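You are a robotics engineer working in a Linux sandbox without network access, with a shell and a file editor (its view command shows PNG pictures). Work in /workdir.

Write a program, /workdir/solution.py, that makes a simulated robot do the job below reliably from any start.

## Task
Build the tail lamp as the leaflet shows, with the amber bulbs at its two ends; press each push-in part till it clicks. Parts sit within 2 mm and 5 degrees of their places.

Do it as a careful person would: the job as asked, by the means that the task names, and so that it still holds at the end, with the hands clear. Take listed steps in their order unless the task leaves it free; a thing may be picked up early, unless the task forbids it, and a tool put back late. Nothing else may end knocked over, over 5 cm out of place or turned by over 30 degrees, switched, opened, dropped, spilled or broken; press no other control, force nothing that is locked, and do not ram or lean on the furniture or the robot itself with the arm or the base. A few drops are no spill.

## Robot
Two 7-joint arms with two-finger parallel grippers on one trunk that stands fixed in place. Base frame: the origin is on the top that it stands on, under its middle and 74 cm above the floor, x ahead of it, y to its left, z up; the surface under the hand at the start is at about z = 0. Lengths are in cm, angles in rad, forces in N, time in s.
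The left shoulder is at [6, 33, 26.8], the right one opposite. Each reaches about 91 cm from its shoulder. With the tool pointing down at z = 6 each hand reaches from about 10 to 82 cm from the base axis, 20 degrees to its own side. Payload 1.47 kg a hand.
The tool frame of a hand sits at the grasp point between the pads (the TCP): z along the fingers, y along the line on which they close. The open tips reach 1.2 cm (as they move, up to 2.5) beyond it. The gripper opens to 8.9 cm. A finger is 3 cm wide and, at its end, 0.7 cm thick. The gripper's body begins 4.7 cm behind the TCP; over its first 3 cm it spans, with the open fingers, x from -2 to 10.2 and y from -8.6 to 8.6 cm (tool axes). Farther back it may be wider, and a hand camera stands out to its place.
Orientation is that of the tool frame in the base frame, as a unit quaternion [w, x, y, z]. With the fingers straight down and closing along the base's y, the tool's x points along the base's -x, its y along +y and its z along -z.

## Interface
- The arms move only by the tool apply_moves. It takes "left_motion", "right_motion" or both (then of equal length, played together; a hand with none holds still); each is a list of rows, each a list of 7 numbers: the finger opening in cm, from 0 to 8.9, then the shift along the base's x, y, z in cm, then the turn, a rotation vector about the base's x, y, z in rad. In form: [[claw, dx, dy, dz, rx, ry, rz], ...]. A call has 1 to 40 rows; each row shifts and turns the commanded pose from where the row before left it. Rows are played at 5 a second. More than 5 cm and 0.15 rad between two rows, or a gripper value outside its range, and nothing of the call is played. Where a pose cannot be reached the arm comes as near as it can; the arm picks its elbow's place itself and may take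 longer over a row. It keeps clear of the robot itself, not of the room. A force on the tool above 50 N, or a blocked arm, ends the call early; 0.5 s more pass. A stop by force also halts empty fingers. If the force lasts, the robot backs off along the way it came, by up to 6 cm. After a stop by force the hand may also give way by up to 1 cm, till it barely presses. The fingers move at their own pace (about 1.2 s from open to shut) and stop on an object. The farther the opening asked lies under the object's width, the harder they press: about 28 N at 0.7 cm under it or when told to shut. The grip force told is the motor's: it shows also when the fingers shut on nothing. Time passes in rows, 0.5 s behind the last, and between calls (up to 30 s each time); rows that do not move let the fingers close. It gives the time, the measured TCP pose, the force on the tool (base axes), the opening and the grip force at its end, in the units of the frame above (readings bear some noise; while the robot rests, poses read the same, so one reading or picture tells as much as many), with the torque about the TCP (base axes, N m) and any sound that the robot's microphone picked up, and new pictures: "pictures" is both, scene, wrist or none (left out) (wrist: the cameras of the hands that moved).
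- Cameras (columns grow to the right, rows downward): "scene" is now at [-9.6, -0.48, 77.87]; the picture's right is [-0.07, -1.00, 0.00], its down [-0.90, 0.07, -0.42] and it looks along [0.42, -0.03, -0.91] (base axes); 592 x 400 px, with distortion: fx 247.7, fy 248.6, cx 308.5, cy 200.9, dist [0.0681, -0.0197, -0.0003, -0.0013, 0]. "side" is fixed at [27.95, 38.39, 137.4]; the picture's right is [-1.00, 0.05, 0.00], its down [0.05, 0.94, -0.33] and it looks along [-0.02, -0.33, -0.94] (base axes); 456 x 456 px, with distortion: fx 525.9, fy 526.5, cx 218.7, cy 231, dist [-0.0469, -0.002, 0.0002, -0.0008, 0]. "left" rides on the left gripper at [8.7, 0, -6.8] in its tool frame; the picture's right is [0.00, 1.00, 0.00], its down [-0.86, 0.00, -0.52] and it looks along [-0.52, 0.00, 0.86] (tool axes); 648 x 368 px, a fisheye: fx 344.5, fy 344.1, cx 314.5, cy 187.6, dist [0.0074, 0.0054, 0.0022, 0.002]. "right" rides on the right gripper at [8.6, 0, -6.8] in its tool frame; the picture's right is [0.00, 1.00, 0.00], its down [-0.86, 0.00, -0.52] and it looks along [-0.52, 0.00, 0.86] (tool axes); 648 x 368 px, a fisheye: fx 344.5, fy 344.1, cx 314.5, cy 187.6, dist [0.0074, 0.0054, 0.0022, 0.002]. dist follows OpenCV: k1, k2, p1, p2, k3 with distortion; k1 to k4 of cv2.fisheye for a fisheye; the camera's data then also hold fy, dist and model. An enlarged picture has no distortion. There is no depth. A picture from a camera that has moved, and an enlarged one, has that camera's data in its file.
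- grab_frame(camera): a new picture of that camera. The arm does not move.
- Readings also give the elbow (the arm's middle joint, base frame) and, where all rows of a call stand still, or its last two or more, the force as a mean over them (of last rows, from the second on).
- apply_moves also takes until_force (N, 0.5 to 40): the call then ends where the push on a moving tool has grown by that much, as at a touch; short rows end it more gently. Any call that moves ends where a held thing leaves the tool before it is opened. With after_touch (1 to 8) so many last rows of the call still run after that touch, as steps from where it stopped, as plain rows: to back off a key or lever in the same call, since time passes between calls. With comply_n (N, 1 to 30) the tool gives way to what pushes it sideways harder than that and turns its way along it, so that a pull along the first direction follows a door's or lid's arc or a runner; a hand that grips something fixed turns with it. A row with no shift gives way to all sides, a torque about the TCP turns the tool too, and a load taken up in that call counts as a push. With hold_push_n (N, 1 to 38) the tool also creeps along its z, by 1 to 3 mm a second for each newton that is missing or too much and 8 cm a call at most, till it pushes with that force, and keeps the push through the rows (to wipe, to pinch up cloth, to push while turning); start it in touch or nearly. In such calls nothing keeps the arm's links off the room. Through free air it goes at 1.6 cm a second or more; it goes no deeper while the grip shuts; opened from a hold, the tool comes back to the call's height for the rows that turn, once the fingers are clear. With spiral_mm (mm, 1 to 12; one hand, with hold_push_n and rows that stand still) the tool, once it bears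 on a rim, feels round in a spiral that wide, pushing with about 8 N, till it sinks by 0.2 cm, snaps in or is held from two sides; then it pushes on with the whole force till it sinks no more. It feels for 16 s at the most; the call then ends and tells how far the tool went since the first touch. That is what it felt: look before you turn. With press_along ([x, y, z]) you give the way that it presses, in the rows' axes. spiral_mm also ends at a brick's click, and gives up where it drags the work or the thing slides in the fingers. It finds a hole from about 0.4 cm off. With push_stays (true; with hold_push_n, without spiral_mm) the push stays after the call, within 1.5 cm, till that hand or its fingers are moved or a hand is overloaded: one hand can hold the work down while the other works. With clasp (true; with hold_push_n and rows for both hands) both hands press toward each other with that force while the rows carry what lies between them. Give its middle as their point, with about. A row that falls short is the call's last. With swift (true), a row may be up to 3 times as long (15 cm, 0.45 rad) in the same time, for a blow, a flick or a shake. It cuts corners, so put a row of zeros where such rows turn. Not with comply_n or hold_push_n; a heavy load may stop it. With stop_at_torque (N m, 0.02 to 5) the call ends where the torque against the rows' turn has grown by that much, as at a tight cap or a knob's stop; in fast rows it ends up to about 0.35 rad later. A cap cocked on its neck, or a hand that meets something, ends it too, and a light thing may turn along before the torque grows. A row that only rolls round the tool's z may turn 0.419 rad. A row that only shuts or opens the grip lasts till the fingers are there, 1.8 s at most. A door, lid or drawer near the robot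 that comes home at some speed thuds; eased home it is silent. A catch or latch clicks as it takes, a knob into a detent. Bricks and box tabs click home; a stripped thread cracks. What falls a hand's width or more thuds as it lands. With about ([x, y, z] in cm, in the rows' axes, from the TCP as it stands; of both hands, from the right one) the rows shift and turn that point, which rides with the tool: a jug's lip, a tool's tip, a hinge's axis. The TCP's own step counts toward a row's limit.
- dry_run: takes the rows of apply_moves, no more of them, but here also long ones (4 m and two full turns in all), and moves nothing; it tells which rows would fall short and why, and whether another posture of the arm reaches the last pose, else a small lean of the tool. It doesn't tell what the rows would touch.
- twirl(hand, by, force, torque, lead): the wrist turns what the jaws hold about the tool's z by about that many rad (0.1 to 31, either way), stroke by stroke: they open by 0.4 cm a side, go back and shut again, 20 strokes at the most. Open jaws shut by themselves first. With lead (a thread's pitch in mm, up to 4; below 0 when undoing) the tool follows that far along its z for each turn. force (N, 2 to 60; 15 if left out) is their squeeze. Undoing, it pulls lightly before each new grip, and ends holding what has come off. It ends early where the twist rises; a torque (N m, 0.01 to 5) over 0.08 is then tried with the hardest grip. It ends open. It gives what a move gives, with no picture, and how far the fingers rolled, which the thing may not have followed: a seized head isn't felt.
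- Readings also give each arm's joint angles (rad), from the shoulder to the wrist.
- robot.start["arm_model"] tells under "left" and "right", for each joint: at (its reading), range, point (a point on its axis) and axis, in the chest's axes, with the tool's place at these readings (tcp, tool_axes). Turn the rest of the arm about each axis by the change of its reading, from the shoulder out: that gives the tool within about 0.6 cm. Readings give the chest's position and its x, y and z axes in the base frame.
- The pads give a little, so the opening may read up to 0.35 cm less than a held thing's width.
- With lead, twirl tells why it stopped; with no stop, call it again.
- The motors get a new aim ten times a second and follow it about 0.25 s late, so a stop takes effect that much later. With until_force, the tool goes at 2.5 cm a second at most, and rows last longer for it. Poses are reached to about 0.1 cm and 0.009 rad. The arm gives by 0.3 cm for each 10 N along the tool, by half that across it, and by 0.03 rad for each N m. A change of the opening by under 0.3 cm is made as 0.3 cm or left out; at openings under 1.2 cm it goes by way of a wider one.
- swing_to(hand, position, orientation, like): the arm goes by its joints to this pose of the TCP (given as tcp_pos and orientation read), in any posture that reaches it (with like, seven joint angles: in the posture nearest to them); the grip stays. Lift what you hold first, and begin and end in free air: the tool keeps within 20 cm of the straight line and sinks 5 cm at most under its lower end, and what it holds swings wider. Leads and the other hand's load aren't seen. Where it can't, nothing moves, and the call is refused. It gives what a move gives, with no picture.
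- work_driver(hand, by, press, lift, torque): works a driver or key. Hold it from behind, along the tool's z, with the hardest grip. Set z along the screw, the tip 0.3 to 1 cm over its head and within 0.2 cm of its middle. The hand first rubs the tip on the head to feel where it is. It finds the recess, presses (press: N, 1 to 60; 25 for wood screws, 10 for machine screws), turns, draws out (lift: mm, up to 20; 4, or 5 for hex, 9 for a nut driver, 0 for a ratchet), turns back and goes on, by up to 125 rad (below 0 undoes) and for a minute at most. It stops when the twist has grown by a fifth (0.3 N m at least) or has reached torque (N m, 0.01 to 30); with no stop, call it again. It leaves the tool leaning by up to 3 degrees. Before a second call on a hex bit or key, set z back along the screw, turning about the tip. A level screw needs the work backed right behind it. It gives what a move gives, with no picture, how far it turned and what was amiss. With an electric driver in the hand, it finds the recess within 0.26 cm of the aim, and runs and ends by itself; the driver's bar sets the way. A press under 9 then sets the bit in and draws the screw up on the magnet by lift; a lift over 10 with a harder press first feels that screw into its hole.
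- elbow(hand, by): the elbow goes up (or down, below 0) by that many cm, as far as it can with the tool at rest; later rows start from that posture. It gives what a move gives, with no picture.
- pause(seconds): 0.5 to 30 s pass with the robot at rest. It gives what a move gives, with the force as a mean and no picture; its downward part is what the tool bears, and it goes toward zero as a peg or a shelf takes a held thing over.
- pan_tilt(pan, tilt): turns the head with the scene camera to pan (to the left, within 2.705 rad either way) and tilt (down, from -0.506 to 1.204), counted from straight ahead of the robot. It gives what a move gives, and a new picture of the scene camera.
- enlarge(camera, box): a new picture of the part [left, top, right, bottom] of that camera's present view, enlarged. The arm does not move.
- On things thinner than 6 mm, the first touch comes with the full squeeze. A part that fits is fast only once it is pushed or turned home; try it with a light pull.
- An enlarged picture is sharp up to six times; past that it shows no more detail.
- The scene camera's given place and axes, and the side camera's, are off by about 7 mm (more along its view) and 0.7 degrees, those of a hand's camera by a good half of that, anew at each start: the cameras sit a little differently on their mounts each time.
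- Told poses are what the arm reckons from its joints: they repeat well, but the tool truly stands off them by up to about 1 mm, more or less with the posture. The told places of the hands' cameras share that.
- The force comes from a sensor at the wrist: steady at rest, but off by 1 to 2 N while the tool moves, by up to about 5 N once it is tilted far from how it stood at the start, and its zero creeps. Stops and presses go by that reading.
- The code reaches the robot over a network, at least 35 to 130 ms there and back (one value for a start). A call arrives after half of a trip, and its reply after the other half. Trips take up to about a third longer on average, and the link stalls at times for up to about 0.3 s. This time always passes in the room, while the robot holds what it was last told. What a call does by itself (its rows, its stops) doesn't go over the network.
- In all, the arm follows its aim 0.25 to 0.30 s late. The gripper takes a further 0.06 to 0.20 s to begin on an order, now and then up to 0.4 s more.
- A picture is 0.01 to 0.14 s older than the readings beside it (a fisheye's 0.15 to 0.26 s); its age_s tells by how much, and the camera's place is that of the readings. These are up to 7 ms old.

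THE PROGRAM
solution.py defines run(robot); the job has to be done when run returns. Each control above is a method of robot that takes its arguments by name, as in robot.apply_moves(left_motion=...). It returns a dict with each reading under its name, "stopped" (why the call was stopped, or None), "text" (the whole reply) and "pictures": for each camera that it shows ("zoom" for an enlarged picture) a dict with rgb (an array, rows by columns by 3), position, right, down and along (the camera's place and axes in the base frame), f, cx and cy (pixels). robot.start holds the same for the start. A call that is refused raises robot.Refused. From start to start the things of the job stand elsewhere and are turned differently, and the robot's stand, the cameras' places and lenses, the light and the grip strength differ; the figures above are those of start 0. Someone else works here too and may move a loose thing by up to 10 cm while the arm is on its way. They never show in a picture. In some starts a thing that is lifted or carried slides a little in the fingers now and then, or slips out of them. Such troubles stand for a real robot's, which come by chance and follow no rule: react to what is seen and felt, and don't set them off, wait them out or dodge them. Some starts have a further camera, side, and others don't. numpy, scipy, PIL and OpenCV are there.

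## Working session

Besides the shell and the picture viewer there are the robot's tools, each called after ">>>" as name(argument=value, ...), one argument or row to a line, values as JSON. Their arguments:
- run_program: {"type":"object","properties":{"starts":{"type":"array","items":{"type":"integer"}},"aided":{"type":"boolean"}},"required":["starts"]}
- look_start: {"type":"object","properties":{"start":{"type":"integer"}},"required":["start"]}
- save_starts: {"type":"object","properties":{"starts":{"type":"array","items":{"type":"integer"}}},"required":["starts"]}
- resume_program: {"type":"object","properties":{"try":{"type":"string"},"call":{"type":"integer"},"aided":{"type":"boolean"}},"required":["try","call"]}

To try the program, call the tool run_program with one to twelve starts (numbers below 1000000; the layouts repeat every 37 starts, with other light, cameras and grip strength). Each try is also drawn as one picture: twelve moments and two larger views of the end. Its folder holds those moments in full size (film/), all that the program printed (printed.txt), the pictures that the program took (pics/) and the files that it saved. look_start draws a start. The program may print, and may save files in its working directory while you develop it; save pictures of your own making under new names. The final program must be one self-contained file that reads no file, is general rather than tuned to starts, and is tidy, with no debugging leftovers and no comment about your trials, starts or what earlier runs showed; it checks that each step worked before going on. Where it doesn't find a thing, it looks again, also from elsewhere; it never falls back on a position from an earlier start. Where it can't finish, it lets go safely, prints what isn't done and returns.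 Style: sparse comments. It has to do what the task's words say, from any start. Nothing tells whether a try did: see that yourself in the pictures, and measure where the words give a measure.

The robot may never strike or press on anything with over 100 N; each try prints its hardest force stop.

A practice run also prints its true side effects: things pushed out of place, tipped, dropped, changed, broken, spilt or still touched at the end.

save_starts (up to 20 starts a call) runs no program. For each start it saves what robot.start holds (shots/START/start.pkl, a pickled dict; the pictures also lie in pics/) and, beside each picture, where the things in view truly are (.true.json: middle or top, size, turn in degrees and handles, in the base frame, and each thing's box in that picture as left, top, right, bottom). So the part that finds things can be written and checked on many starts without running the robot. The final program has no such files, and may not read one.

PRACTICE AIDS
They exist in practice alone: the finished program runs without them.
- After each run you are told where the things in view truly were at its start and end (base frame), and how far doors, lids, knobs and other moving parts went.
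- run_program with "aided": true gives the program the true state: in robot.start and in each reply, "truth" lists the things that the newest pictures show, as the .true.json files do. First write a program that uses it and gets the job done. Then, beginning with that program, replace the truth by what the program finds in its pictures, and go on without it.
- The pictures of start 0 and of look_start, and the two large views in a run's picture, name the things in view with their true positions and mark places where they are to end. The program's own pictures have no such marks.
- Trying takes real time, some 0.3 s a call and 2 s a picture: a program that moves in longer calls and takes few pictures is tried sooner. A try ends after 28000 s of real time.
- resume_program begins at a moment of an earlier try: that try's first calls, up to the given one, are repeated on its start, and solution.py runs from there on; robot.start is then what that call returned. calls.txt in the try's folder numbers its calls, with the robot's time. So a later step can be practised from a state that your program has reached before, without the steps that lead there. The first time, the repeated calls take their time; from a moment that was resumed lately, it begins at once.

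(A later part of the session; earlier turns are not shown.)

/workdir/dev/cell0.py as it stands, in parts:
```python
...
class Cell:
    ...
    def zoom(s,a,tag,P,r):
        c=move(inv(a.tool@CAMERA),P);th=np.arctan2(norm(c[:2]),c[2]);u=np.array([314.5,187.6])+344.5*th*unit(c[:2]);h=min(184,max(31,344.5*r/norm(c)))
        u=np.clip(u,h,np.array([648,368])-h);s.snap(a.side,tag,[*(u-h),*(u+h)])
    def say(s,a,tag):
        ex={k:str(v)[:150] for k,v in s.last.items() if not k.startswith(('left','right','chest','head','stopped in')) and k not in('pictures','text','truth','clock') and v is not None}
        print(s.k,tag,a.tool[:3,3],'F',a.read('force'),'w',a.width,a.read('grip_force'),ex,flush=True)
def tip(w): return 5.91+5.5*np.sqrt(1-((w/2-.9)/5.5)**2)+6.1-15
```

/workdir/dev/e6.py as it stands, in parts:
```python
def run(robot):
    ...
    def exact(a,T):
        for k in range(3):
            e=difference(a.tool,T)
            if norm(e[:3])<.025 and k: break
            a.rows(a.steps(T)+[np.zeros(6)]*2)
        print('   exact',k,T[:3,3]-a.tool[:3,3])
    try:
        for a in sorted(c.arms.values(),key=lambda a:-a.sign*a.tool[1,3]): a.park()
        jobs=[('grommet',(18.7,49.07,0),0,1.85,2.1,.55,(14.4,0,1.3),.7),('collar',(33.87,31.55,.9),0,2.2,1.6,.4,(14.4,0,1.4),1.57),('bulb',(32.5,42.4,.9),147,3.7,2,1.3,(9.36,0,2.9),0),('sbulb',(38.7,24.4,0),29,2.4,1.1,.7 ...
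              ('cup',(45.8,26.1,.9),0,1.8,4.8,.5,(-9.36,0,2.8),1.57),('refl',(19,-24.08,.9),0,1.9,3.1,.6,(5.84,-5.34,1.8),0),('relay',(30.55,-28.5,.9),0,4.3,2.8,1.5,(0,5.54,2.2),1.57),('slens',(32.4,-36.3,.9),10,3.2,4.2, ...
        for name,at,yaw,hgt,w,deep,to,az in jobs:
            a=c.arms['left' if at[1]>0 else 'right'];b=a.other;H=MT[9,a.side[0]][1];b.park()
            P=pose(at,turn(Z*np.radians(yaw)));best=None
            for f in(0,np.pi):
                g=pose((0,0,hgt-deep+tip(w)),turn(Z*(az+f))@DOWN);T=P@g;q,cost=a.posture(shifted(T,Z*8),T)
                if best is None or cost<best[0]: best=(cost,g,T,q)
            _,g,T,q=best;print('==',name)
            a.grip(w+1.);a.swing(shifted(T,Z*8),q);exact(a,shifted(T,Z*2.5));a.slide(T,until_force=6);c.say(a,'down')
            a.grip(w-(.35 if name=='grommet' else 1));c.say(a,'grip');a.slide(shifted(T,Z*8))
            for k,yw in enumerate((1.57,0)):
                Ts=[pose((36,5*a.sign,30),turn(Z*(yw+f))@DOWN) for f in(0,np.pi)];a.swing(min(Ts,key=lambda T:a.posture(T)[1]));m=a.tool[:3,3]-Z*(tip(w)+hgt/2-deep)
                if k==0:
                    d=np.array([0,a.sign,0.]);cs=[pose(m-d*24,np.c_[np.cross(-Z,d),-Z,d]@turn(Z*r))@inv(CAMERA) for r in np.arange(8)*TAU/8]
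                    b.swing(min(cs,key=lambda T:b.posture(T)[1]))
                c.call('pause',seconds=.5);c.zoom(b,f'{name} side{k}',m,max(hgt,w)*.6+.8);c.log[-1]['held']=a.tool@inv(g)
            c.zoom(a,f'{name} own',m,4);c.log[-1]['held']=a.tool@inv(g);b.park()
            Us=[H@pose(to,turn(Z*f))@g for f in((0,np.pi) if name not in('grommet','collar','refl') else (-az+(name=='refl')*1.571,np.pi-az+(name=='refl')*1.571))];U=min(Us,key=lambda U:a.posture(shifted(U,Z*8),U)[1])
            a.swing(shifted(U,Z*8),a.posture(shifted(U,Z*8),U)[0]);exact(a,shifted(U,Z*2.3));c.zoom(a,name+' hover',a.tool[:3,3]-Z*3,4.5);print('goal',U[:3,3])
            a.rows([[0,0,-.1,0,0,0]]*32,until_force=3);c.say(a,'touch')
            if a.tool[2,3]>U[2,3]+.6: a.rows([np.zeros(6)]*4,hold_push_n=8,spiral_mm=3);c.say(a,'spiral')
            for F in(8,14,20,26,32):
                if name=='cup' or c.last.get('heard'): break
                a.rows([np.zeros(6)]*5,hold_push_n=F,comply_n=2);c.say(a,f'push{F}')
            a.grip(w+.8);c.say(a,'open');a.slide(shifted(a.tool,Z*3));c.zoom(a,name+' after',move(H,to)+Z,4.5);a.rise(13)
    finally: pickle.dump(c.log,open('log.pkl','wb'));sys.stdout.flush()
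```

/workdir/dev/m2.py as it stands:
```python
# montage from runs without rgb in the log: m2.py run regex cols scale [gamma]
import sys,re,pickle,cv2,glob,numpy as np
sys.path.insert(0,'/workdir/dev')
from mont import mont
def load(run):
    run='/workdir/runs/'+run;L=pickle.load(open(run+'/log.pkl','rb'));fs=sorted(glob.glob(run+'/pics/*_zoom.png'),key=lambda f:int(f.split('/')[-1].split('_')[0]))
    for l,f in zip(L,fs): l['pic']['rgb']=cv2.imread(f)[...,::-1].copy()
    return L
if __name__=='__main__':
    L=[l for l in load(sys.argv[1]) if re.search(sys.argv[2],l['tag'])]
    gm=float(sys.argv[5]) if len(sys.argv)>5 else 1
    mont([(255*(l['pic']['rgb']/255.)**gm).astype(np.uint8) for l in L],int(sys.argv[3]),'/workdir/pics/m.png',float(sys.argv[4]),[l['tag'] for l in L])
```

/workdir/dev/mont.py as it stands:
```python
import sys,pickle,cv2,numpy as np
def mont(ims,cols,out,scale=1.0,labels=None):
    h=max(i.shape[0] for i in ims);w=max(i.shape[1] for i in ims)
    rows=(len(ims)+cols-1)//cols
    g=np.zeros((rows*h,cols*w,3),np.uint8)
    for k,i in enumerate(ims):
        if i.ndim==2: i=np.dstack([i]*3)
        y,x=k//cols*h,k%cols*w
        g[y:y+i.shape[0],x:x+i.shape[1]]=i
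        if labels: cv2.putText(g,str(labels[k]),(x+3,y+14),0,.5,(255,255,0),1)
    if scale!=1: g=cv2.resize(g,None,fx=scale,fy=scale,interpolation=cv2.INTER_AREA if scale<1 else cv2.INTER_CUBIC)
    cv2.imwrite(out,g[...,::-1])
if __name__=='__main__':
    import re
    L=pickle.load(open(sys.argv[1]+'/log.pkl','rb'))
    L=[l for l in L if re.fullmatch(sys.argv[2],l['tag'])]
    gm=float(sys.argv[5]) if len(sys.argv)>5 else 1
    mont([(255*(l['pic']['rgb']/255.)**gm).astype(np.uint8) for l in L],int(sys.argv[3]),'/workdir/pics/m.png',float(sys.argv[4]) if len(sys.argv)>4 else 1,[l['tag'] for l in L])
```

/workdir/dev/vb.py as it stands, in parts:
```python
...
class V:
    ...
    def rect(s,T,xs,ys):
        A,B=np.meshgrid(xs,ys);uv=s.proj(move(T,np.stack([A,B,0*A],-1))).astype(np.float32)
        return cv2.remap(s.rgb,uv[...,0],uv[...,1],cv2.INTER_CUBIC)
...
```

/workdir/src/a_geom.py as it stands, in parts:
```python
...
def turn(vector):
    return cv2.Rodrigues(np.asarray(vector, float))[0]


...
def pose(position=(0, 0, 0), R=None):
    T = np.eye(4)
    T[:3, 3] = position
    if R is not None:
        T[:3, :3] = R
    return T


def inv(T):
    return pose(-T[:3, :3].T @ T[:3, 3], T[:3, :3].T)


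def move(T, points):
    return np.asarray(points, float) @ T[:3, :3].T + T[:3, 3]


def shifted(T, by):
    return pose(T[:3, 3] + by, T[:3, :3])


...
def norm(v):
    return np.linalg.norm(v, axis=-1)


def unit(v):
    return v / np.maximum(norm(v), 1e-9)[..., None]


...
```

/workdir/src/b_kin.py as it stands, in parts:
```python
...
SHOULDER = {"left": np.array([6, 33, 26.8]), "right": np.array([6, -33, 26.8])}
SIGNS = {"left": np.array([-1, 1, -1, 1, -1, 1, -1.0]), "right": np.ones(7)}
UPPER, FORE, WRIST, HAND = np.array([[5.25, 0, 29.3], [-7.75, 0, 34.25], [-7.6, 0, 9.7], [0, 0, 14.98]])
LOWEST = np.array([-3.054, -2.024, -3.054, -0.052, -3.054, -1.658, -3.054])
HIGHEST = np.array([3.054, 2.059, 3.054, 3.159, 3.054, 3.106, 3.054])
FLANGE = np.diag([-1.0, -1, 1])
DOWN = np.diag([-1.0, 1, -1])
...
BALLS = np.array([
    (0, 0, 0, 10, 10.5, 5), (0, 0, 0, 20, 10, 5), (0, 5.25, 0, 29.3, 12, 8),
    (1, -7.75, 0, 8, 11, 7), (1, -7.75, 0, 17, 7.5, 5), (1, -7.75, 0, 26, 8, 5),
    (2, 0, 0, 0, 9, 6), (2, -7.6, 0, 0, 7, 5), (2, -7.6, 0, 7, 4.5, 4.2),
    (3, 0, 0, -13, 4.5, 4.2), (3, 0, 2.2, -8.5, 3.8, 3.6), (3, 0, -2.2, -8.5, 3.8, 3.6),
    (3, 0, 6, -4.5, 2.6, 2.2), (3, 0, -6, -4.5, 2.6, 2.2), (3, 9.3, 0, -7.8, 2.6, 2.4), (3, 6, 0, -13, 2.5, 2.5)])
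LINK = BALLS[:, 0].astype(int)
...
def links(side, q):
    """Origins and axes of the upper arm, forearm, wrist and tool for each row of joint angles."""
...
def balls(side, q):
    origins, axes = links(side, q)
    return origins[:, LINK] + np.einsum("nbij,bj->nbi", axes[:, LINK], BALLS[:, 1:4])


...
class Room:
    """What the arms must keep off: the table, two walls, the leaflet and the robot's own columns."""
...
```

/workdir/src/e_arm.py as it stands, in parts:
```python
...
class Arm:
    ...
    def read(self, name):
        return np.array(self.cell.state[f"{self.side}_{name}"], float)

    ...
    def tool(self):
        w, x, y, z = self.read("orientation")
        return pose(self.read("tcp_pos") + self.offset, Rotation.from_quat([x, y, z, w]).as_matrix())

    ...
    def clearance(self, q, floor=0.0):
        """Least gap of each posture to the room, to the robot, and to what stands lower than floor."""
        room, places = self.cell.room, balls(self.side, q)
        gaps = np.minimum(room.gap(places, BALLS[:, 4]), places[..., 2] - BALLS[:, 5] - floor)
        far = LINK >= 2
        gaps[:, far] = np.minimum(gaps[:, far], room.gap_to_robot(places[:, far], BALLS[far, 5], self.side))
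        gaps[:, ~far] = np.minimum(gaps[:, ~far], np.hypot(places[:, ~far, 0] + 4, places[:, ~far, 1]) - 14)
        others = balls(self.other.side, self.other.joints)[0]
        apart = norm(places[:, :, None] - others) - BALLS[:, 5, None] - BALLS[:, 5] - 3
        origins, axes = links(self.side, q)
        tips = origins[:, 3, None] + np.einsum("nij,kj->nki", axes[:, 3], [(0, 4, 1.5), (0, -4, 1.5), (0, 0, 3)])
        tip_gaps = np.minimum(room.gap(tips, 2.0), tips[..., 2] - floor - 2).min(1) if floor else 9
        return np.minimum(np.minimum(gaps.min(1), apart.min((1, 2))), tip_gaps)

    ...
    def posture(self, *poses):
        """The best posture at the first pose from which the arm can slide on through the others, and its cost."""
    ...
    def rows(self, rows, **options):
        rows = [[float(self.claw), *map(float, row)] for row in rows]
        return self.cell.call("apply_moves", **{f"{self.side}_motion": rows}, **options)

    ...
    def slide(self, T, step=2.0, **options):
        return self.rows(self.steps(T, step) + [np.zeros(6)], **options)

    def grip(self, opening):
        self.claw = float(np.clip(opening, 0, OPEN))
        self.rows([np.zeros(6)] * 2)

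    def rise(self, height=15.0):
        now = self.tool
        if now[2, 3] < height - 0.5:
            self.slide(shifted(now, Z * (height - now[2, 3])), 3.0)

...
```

```bash
cd /workdir; python3 - <<'E'
exec(open('/workdir/dev/off.py').read())
D=sum((pickle.load(open(f,'rb')) for f in glob.glob('runs/012*/D.pkl')),[])
np.set_printoptions(precision=2)
Q=np.array([(d[2] if d[3] is None else d[3])*SIGNS[d[0]] for d in D]);y=np.array([d[3] is None for d in D])
B=balls('right',Q);O,A=links('right',Q);hand=LINK==3
def gap(rs,ru):
    own=O[:,0,None]+np.einsum('nij,kj->nki',A[:,0],[(0,0,0),(0,0,8),(0,0,15)])
    return (norm(B[:,hand,None]-own[:,None])-BALLS[hand,5,None]-np.array([rs,ru,ru])).min((1,2))
for rs in(7,8,9,10):
  for ru in(8,11,13):
    g=gap(rs,ru);ok=(g>0)&(Q[:,3]<3.03);print(rs,ru,'refused left',(ok&y).sum(),'accepted kept',(ok&~y).sum())
g=gap(9,8);ok=(g>0)&(Q[:,3]<3.03)
for k in np.where(ok&y)[0]: print(D[k][1]*SIGNS[D[k][0]],Q[k],O[k,3],g[k].round(1))
E
```

```text
7 8 refused left 39 accepted kept 868
7 11 refused left 39 accepted kept 868
7 13 refused left 38 accepted kept 868
8 8 refused left 29 accepted kept 864
8 11 refused left 29 accepted kept 864
8 13 refused left 29 accepted kept 864
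9 8 refused left 21 accepted kept 839
9 11 refused left 21 accepted kept 839
9 13 refused left 21 accepted kept 839
10 8 refused left 17 accepted kept 789
10 11 refused left 17 accepted kept 789
10 13 refused left 17 accepted kept 789
[-0.29 -1.26 -0.62  3.01 -0.58  1.64 -0.21] [ 0.01 -1.49 -0.79  3.01 -0.83  1.83 -0.44] [ 11.77 -46.36  12.83] 1.7
[-0.26 -1.37 -0.7   3.01 -0.36  1.52  0.99] [-0.03 -1.51 -1.    3.   -0.56  1.63  0.8 ] [ 17.7  -38.43  13.62] 2.7
[ 0.03 -1.12 -1.01  2.94 -0.4   1.37  1.93] [-0.2  -1.25 -0.96  2.96 -0.42  1.54  1.63] [ 16.37 -39.89  13.47] 0.5
[ 1.44 -1.2  -0.73  2.83 -0.71  1.76  0.74] [ 1.63 -1.5  -0.81  2.88 -0.89  2.01  0.45] [ 23.32 -30.44  15.77] 4.4
[-0.21 -1.25  0.44  2.8   0.58  1.76  0.2 ] [-0.31 -1.35  0.55  2.88  0.71  1.83  0.5 ] [ 17.08 -19.81  19.12] 0.6
[-0.1  -0.85  0.28  2.91 -0.04  1.5  -0.58] [-0.01 -0.85  0.31  2.91  0.02  1.5  -0.88] [ 18.18 -32.73  15.13] 0.9
[ 0.01 -1.47  0.8   2.94  0.64  1.68 -0.66] [-0.01 -1.55  0.84  2.95  0.63  1.77 -0.52] [ 15.03 -23.54  14.8 ] 2.4
[-0.23 -1.35  0.75  2.9   0.44  1.73 -0.66] [-0.33 -1.33  0.86  2.82  0.44  1.82 -0.36] [ 15.69 -27.59  17.47] 1.8
[-0.53 -1.61  0.59  3.01  0.86  1.7   0.83] [-0.52 -1.61  0.58  3.02  0.83  1.69  1.13] [ 23.25 -24.27  17.55] 3.1
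[-0.44 -1.45  0.69  3.05  0.73  1.66  1.55] [-0.14 -1.18  0.49  2.97  0.55  1.61  1.43] [ 17.21 -23.44  15.27] 1.1
[-0.37 -0.89  0.63  2.94  0.73  1.59 -1.46] [-0.46 -0.98  0.64  2.96  0.79  1.65 -1.76] [ 17.36 -20.79  13.15] 4.2
[-0.2  -0.87  0.76  3.    0.12  1.11  0.67] [-0.24 -0.93  0.93  3.01  0.18  1.09  0.82] [ 24.61 -33.91  11.24] 6.8
[-0.88 -0.69  0.52  2.82  0.29  1.43  1.88] [-0.84 -0.94  0.38  2.98  0.28  1.46  1.61] [ 17.43 -37.81  13.11] 0.5
[-0.24 -1.26  0.74  2.98  0.76  1.75  0.42] [-0.21 -1.34  0.78  2.96  0.74  1.81  0.12] [ 13.74 -21.57  13.49] 1.9
[-0.72 -1.12  0.07  2.95  0.25  1.54 -0.18] [-0.42 -1.31  0.27  3.    0.37  1.65 -0.45] [ 18.3  -30.23  16.86] 1.3
[ 0.13 -1.29  0.98  2.96  0.58  1.23  0.03] [ 0.08 -1.29  0.93  2.98  0.62  1.25 -0.27] [ 23.03 -21.39  13.78] 7.4
[-0.04 -1.55  0.58  3.05  0.56  1.63 -0.79] [-0.08 -1.62  0.69  3.02  0.62  1.72 -0.49] [ 17.41 -24.35  15.37] 1.9
[-0.04 -1.55  0.58  3.05  0.56  1.63 -0.79] [-0.26 -1.59  0.85  3.02  0.83  1.66 -0.49] [ 20.39 -23.51  13.53] 4.2
[-0.05 -1.1   0.82  2.97  0.53  1.37 -0.04] [ 0.22 -1.27  0.99  2.97  0.66  1.58 -0.17] [ 13.32 -22.3   10.9 ] 4.2
[ 0.17 -1.46  0.9   2.97  0.66  1.5  -2.5 ] [ 0.22 -1.57  0.98  2.97  0.76  1.53 -2.65] [ 17.76 -18.58  14.41] 4.2
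[ 0.17 -1.46  0.9   2.97  0.66  1.5  -2.5 ] [ 0.16 -1.55  1.    2.97  0.68  1.61 -2.2 ] [ 16.98 -21.82  13.81] 1.7
```

```bash
cd /workdir; python3 - <<'E'
s=open('src/b_kin.py').read()
s=s.replace("LOWEST = np.array([-3.054, -2.024, -3.054, -0.052, -3.054, -1.658, -3.054])\nHIGHEST = np.array([3.054, 2.059, 3.054, 3.159, 3.054, 3.106, 3.054])",
"LOWEST = np.array([-3.05, -1.5, -3.05, 0.0, -2.4, -0.7, -3.05])\nHIGHEST = np.array([3.05, 2.05, 3.05, 3.02, 2.4, 3.1, 3.05])")
open('src/b_kin.py','w').write(s)
s=open('src/e_arm.py').read()
s=s.replace("        gaps[:, ~far] =","        gaps[:, far] = np.minimum(gaps[:, far], norm(places[:, far] - SHOULDER[self.side]) - BALLS[far, 5] - 9)\n        gaps[:, ~far] =")
open('src/e_arm.py','w').write(s)
s=open('dev/e6.py').read()
s=s.replace("for name,at,yaw,hgt,w,deep,to,az in jobs:","for name,at,yaw,hgt,w,deep,to,az in jobs[5:]+[jobs[0]]:")
s=s.replace("""            for f in(0,np.pi):
                g=pose((0,0,hgt-deep+tip(w)),turn(Z*(az+f))@DOWN);T=P@g;q,cost=a.posture(shifted(T,Z*8),T)
""","""            for f,th in [(f,th) for f in(0,np.pi) for th in((0,) if name!='refl' else(.3,-.3))]:
                g=pose((0,0,hgt-deep+(.4 if th else 0)),turn(Z*(az+f))@DOWN@turn(Y*th))@pose((0,0,-tip(w)));T=P@g;q,cost=a.posture(shifted(T,Z*8),T)
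""")
s=s.replace("('refl',(19,-24.08,.9),0,1.9,3.1,.6,(5.84,-5.34,1.8),0)","('refl',(19,-24.08,.9),0,1.9,3.1,.7,(5.84,-5.34,1.8),.6)").replace("('grommet',(18.7,49.07,0),0,1.85,2.1,.55,","('grommet',(24.43,53.5,0),0,1.85,2.1,.6,")
s=s.replace("Ts=[pose((36,5*a.sign,30),turn(Z*(yw+f))@DOWN) for f in(0,np.pi)]","Ts=[pose((36,5*a.sign,28),turn(Z*(yw+f-az)))@pose(R=g[:3,:3]) for f in(0,np.pi)]").replace("m=a.tool[:3,3]-Z*(tip(w)+hgt/2-deep)","m=move(a.tool@inv(g),(0,0,hgt/2))")
s=s.replace("c.say(a,'spiral')","c.say(a,'spiral');print(c.last['text'][-600:])").replace("for F in(8,14,20,26,32):","for F in(8,14,20,26,32) if name!='grommet' else(3,):")
s=s.replace("            a.grip(w+.8);c.say(a,'open');a.slide(shifted(a.tool,Z*3));c.zoom(a,name+' after',move(H,to)+Z,4.5);a.rise(13)","""            a.grip(w+.8);c.say(a,'open');a.slide(shifted(a.tool,Z*3));c.zoom(a,name+' after',move(H,to)+Z,4.5)
            if name=='grommet':
                a.grip(0);a.rows([[0,0,-.1,0,0,0]]*32,until_force=3);c.say(a,'touch2')
                for F in(8,14,20,26):
                    a.rows([np.zeros(6)]*5,hold_push_n=F,comply_n=2);c.say(a,f'press{F}')
                a.slide(shifted(a.tool,Z*3));a.grip(3);c.zoom(a,name+' after2',move(H,to)+Z,4.5)
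            a.rise(13)""")
open('dev/e6.py','w').write(s)
E
cat src/a_geom.py src/b_kin.py src/e_arm.py dev/cell0.py dev/e6.py > solution.py
cat > dev/meas2.py <<'E'
exec(open('/workdir/dev/vb.py').read())
import functools
from m2 import load
MT=pickle.load(open('/workdir/dev/mounts.pkl','rb'))
def sideplan(run,names,half=3.,px=90):
    ims=[];tags=[]
    for l in load(run):
        if l['tag'] in names:
            v=V(l,MT[9,l['cam'][0]][0]);T=l['held'];d=T[:3,3]-v.pose[:3,3];d[2]=0;d=unit(d);s=np.cross(d,Z)
            xs=np.arange(-half,half,1/px);ys=np.arange(2*half-.7,-.7,-1/px)
            im=v.rect(pose(T[:3,3],np.c_[s,Z,-d]),xs,ys);im=(255*(im/255.)**.7).astype(np.uint8)
            for k in np.arange(-half,half,.5):
                x=int(round((k+half)*px));y=int(round((2*half-.7-(k+half))*px))
                for j in np.arange(0,2*half,.5): cv2.circle(im,(x,int(round((2*half-.7-j)*px))),2 if k%1==0 and j%1==0 else 1,(255,0,255),-1)
            ims.append(im);tags.append(l['tag'])
    return ims,tags
if __name__=='__main__':
    ims,tags=sideplan('011_start9',['grommet side0','collar side0','bulb side0','bulb side1','sbulb side0','sbulb side1','cup side0'],2.5,96)
    mont(ims,4,'/workdir/pics/m.png',1,tags)
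E
python3 dev/meas2.py
```

```text
(no output)
```

>>> run_program(
  starts=[9],
  aided=true,
)

```text
start 9: the program crashed; ended at 7 s after 4 calls; force stops 0; side effects: none; picture: runs/013_start9/film.png
truly, at the start (base frame, cm): tail lamp housing middle [34.5, 4.0, 1.9], turned -89.0 degrees; reflector cup middle [45.8, 26.1, 1.8], turned 52.0 degrees; reflector cup middle [43.8, 33.4, 1.8], turned 3.0 degrees; reflector cup middle [34.9, 48.3, 1.4], turned 163.0 degrees; reflector cup middle [35.8, 36.2, 1.8], turned -90.0 degrees; steel collar middle [19.9, 24.7, 1.0], turned 7.0 degrees; steel collar middle [33.8, 31.5, 2.0], turned 19.0 degrees; amber bulb middle [26.6, 34.1, 2.8], turned -174.0 degrees; clear bulb middle [32.5, 42.4, 2.8], turned 147.0 degrees; clear bulb middle [25.8, 39.4, 2.8], turned -171.0 degrees; amber bulb middle [25.6, 28.9, 2.8], turned -50.0 degrees; small plate bulb middle [38.7, 24.4, 1.2], turned 29.0 degrees; red lens middle [47.4, -24.9, 3.0], turned 85.0 degrees; indicator lens middle [33.6, -19.6, 3.2], turned -93.0 degrees; indicator lens middle [19.6, -17.9, 3.2], turned -3.0 degrees; small plate lens middle [32.4, -36.3, 2.5], turned 10.0 degrees
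truly, at the end (base frame, cm): tail lamp housing middle [34.5, 4.0, 1.9], turned -89.0 degrees; reflector cup middle [45.8, 26.1, 1.8], turned 52.0 degrees; reflector cup middle [43.8, 33.4, 1.8], turned 3.0 degrees; reflector cup middle [34.9, 48.3, 1.4], turned 163.0 degrees; reflector cup middle [35.8, 36.2, 1.8], turned -90.0 degrees; steel collar middle [19.9, 24.7, 1.0], turned 7.0 degrees; steel collar middle [33.8, 31.5, 2.0], turned 19.0 degrees; amber bulb middle [26.6, 34.1, 2.8], turned -174.0 degrees; clear bulb middle [32.5, 42.4, 2.8], turned 147.0 degrees; clear bulb middle [25.8, 39.4, 2.8], turned -171.0 degrees; amber bulb middle [25.6, 28.9, 2.8], turned -50.0 degrees; small plate bulb middle [38.7, 24.4, 1.2], turned 29.0 degrees; red lens middle [47.4, -24.9, 3.0], turned 85.0 degrees; indicator lens middle [33.6, -19.6, 3.2], turned -93.0 degrees; indicator lens middle [19.6, -17.9, 3.2], turned -3.0 degrees; small plate lens middle [32.4, -36.3, 2.5], turned 10.0 degrees
Traceback (most recent call last):
  File "solution.py", line 437, in run
    a.grip(w+1.);a.swing(shifted(T,Z*8),q);exact(a,shifted(T,Z*2.5));a.slide(T,until_force=6);c.say(a,'down')
                 ~~~~~~~^^^^^^^^^^^^^^^^^^
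  File "solution.py", line 352, in swing
    raise Trouble("a pose is out of reach")
<run_path>.Trouble: a pose is out of reach
```

View /workdir/pics/m.png

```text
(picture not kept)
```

```bash
cd /workdir; cut -c1-330 runs/013_start9/out.txt | sed "s/the force on the tool changed by as much as was asked.*/force/" | grep -v -e down -e open -e '^right_' -e '^left_' -e '^chest' -e '^head' -e 'joints allow' -e exact
```

```text
== refl
```

```bash
cd /workdir
python3 - <<'E'
exec(open('/workdir/dev/off.py').read());exec(open('src/e_arm.py').read())
class C: pass
c=C();c.room=Room();c.arms={k:Arm(c,k) for k in('left','right')};c.state={'left_joint angles':[0.3,-.7,0,2.4,0,1.4,-1.3],'right_joint angles':[0.243,-0.712,-0.04,2.44,-0.03,1.415,-1.354]}
a=c.arms['right'];t0=time.time()
for r in(10,12,14,16,18,20,22,24):
    row=[]
    for th in(0,.15,.3,.45,.6,.75):
        cs=[]
        for f in(0,np.pi):
            T=pose((6+r*np.cos(.6),-33+r*np.sin(.6),1.5),turn(Z*.6)@turn(Y*th)@turn(Z*f)@DOWN)@pose((0,0,-2.5));cs.append(min(99,a.posture(T@pose((0,0,-7)),T)[1]))
        row.append('%4.1f/%4.1f'%tuple(cs))
    print(r,*row)
print(time.time()-t0)
E
```

```text
10 99.0/99.0 99.0/99.0 99.0/99.0 99.0/99.0  3.2/ 2.3  1.5/ 2.5
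12 99.0/99.0 99.0/99.0 99.0/99.0 99.0/99.0  1.8/ 1.9  0.8/ 1.8
14 99.0/99.0 99.0/99.0 99.0/99.0  2.1/ 1.9  1.1/ 1.3  0.8/ 1.5
16 99.0/99.0 99.0/99.0 99.0/99.0  1.4/ 1.4  0.6/ 0.8  1.1/ 1.5
18 99.0/99.0 99.0/99.0  2.0/ 2.1  1.0/ 0.9  0.7/ 0.5  1.0/ 1.5
20 99.0/99.0  4.2/99.0  1.4/ 1.5  0.5/ 0.3  0.8/ 0.5  0.6/ 1.5
22 29.2/29.4  2.4/ 2.4  0.9/ 0.9  0.6/ 0.0  1.0/ 0.4  0.5/ 1.5
24  4.9/ 4.6  1.8/ 1.8  0.5/ 0.4  0.7/ 0.0  0.9/ 0.4  0.4/ 1.5
0.41463208198547363
```

```bash
cd /workdir; sed -i "s/else(.3,-.3))/else(.45,-.45))/; s/hgt-deep+(.4 if th else 0)/hgt-deep+(.3 if th else 0)/" dev/e6.py; cat src/a_geom.py src/b_kin.py src/e_arm.py dev/cell0.py dev/e6.py > solution.py
```

```text
(no output)
```

>>> run_program(
  starts=[9],
  aided=true,
)

```text
start 9: the program ran to its end; ended at 309 s after 170 calls; force stops 0; side effects: none; picture: runs/014_start9/film.png
truly, at the start (base frame, cm): tail lamp housing middle [34.5, 4.0, 1.9], turned -89.0 degrees; reflector cup middle [45.8, 26.1, 1.8], turned 52.0 degrees; reflector cup middle [43.8, 33.4, 1.8], turned 3.0 degrees; reflector cup middle [34.9, 48.3, 1.4], turned 163.0 degrees; reflector cup middle [35.8, 36.2, 1.8], turned -90.0 degrees; steel collar middle [19.9, 24.7, 1.0], turned 7.0 degrees; steel collar middle [33.8, 31.5, 2.0], turned 19.0 degrees; amber bulb middle [26.6, 34.1, 2.8], turned -174.0 degrees; clear bulb middle [32.5, 42.4, 2.8], turned 147.0 degrees; clear bulb middle [25.8, 39.4, 2.8], turned -171.0 degrees; amber bulb middle [25.6, 28.9, 2.8], turned -50.0 degrees; small plate bulb middle [38.7, 24.4, 1.2], turned 29.0 degrees; red lens middle [47.4, -24.9, 3.0], turned 85.0 degrees; indicator lens middle [33.6, -19.6, 3.2], turned -93.0 degrees; indicator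 lens middle [19.6, -17.9, 3.2], turned -3.0 degrees; small plate lens middle [32.4, -36.3, 2.5], turned 10.0 degrees
truly, at the end (base frame, cm): tail lamp housing middle [34.5, 4.0, 1.9], turned -89.0 degrees; reflector cup middle [45.8, 26.1, 1.8], turned 52.0 degrees; reflector cup middle [43.8, 33.4, 1.8], turned 3.0 degrees; reflector cup middle [34.9, 48.3, 1.4], turned 163.0 degrees; reflector cup middle [35.8, 36.2, 1.8], turned -90.0 degrees; steel collar middle [19.9, 24.7, 1.0], turned 7.0 degrees; steel collar middle [33.8, 31.5, 2.0], turned 19.0 degrees; amber bulb middle [26.6, 34.1, 2.8], turned -174.0 degrees; clear bulb middle [32.5, 42.4, 2.8], turned 147.0 degrees; clear bulb middle [25.8, 39.4, 2.8], turned -171.0 degrees; amber bulb middle [25.6, 28.9, 2.8], turned -50.0 degrees; small plate bulb middle [38.7, 24.4, 1.2], turned 29.0 degrees; red lens middle [47.4, -24.9, 3.0], turned 85.0 degrees; indicator lens middle [34.7, -5.2, 5.2], turned 91.0 degrees; indicator lens middle [19.6, -17.7, 3.2], turned -3.0 degrees; small plate lens middle [29.2, 3.9, 4.5], turned 92.0 degrees
```

```bash
cd /workdir; cut -c1-330 runs/014_start9/out.txt | sed "s/the force on the tool changed by as much as was asked.*/force/" | grep -v -e down -e open -e '^right_' -e '^left_' -e '^chest' -e '^head' -e 'joints allow' -e exact
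```

```text
== refl
10 grip [ 19.87 -23.45   6.79] F [-0.2 -0.2  0.6] w 2.08 0.0 {}
goal [30.41 -1.8   5.53]
26 touch [30.42 -1.77  5.76] F [-0.5 -0.5  0.4] w 2.08 0.1 {'stopped': "stopped in row 24 (right hand): force
27 push8 [30.4  -1.77  5.75] F [ 1.  -0.9  8.4] w 2.08 0.0 {}
28 push14 [30.38 -1.77  5.74] F [ 4.3 -1.2 11.5] w 2.08 0.4 {}
29 push20 [30.35 -1.73  5.71] F [ 5.8 -1.3 18.7] w 2.16 1.7 {}
30 push26 [30.24 -1.75  5.71] F [ 8.4  0.3 23.2] w 2.16 1.1 {}
31 push32 [30.14 -1.69  5.66] F [ 8.4  0.1 30.1] w 2.21 3.3 {}
== relay
42 grip [ 30.55 -28.53   6.21] F [-0.3 -0.1  0.9] w 2.76 24.1 {}
goal [40.09  4.26  7.49]
58 touch [40.12  4.33  8.6 ] F [ 0.  -0.1  0.6] w 2.76 24.4 {'stopped': "stopped in row 15 (right hand): force
59 spiral [39.94  4.1   8.06] F [0.2 0.5 1.5] w 2.76 23.8 {'stopped': 'stopped in row 4 (right hand): it sank and bears again, or is held from two sides; the commanded pose is now the measured one', 'the right tool went since the first touch': '[-0.22, -0.27, -0.55]'}
ce: [0.25, -0.28, 7.45]
the right tool went since the first touch: [-0.22, -0.27, -0.55]
stopped in row 4 (right hand): it sank and bears again, or is held from two sides; the commanded pose is now the measured one
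60 push8 [39.94  4.13  8.05] F [-1.6 -0.5  6.7] w 2.76 24.7 {}
61 push14 [39.92  4.13  7.99] F [-2.6 -3.  14.5] w 2.76 24.4 {}
62 push20 [39.92  4.13  7.91] F [-2.8 -1.9 18.6] w 2.76 24.9 {}
63 push26 [40.1   4.15  7.49] F [-1.9 -3.7 25.2] w 2.76 24.8 {'heard': 'snap'}
== slens
75 grip [ 32.32 -36.28   5.24] F [-0.4 -0.1  1. ] w 4.2 26.1 {}
goal [29.21  4.01  7.23]
91 touch [29.35  4.08  7.74] F [-0.5 -0.6  1. ] w 4.2 26.2 {'stopped': "stopped in row 21 (right hand): force
92 push8 [29.33  4.06  7.73] F [-1.  -1.   6.3] w 4.2 26.4 {}
93 push14 [29.32  4.06  7.71] F [-1.9 -0.9 13.5] w 4.2 26.8 {}
94 push20 [29.31  4.04  7.7 ] F [ 0.5 -0.8 16.3] w 4.2 26.5 {}
95 push26 [29.28  4.02  7.67] F [-0.7 -2.4 24.6] w 4.2 26.4 {}
96 push32 [29.23  3.85  7.16] F [-2.5 -5.  29.7] w 4.32 28.1 {}
== ilens
107 grip [ 33.67 -19.62   6.06] F [-0.8 -0.5  1.2] w 5.8 24.9 {}
goal [34.76 -5.22  7.98]
123 touch [34.74 -5.24  8.39] F [-0.4 -0.3  0.3] w 5.8 25.1 {'stopped': "stopped in row 21 (right hand): force
124 push8 [34.74 -5.22  8.07] F [-1.5 -1.5  6.4] w 5.8 25.1 {}
125 push14 [34.72 -5.24  8.06] F [-0.5 -0.7 11.4] w 5.8 24.8 {}
126 push20 [34.72 -5.29  7.96] F [-1.6 -2.2 19.3] w 5.8 25.6 {'heard': 'snap'}
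== grommet
139 grip [24.36 53.55  3.78] F [-0.4 -0.1  0.3] w 1.96 7.9 {}
goal [ 34.82 -10.26   5.06]
155 touch [ 34.86 -10.3    6.02] F [-0.3 -0.1  0.2] w 1.92 7.8 {'stopped': "stopped in row 16 (left hand): force
156 spiral [ 34.74 -10.32   5.14] F [ 0.5 -0.3  5.7] w 2.04 10.5 {'the left tool went since the first touch': '[-0.08, 0.02, -0.21]'}
cp_pos: [33.03, -27.99, 30.0]
the left tool went since the first touch: [-0.08, 0.02, -0.21]
157 push3 [ 34.75 -10.29   5.14] F [-0.4 -0.1  4.6] w 2.04 10.5 {}
162 touch2 [ 34.61 -10.17   5.84] F [-0.6 -0.1  0.2] w 0.0 23.1 {'stopped': "stopped in row 22 (left hand): force
163 press8 [ 34.65 -10.22   5.83] F [-0.7 -0.2  5.7] w 0.0 22.4 {}
164 press14 [ 34.64 -10.22   5.82] F [-1.2  1.7 12.2] w 0.0 22.4 {}
165 press20 [ 34.63 -10.21   5.8 ] F [-1.8  2.  19.4] w 0.0 22.1 {}
166 press26 [ 34.6  -10.2    5.71] F [-0.7  0.1 23. ] w 0.0 22.2 {'heard': 'snap'}
```

```bash
cd /workdir
python3 - <<'E'
__name__='x'
exec(open('/workdir/dev/meas2.py').read())
ims,tags=sideplan('014_start9',['relay side0','relay side1','slens side0','slens side1','ilens side0','ilens side1'],3.5,70)
for l in load('014_start9'):
    if l['tag'] in('relay hover','slens hover'): ims.append(cv2.resize(l['pic']['rgb'],(490,490),interpolation=3));tags.append(l['tag'])
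mont(ims,4,'/workdir/pics/m.png',1,tags)
E
```

```text
(no output)
```

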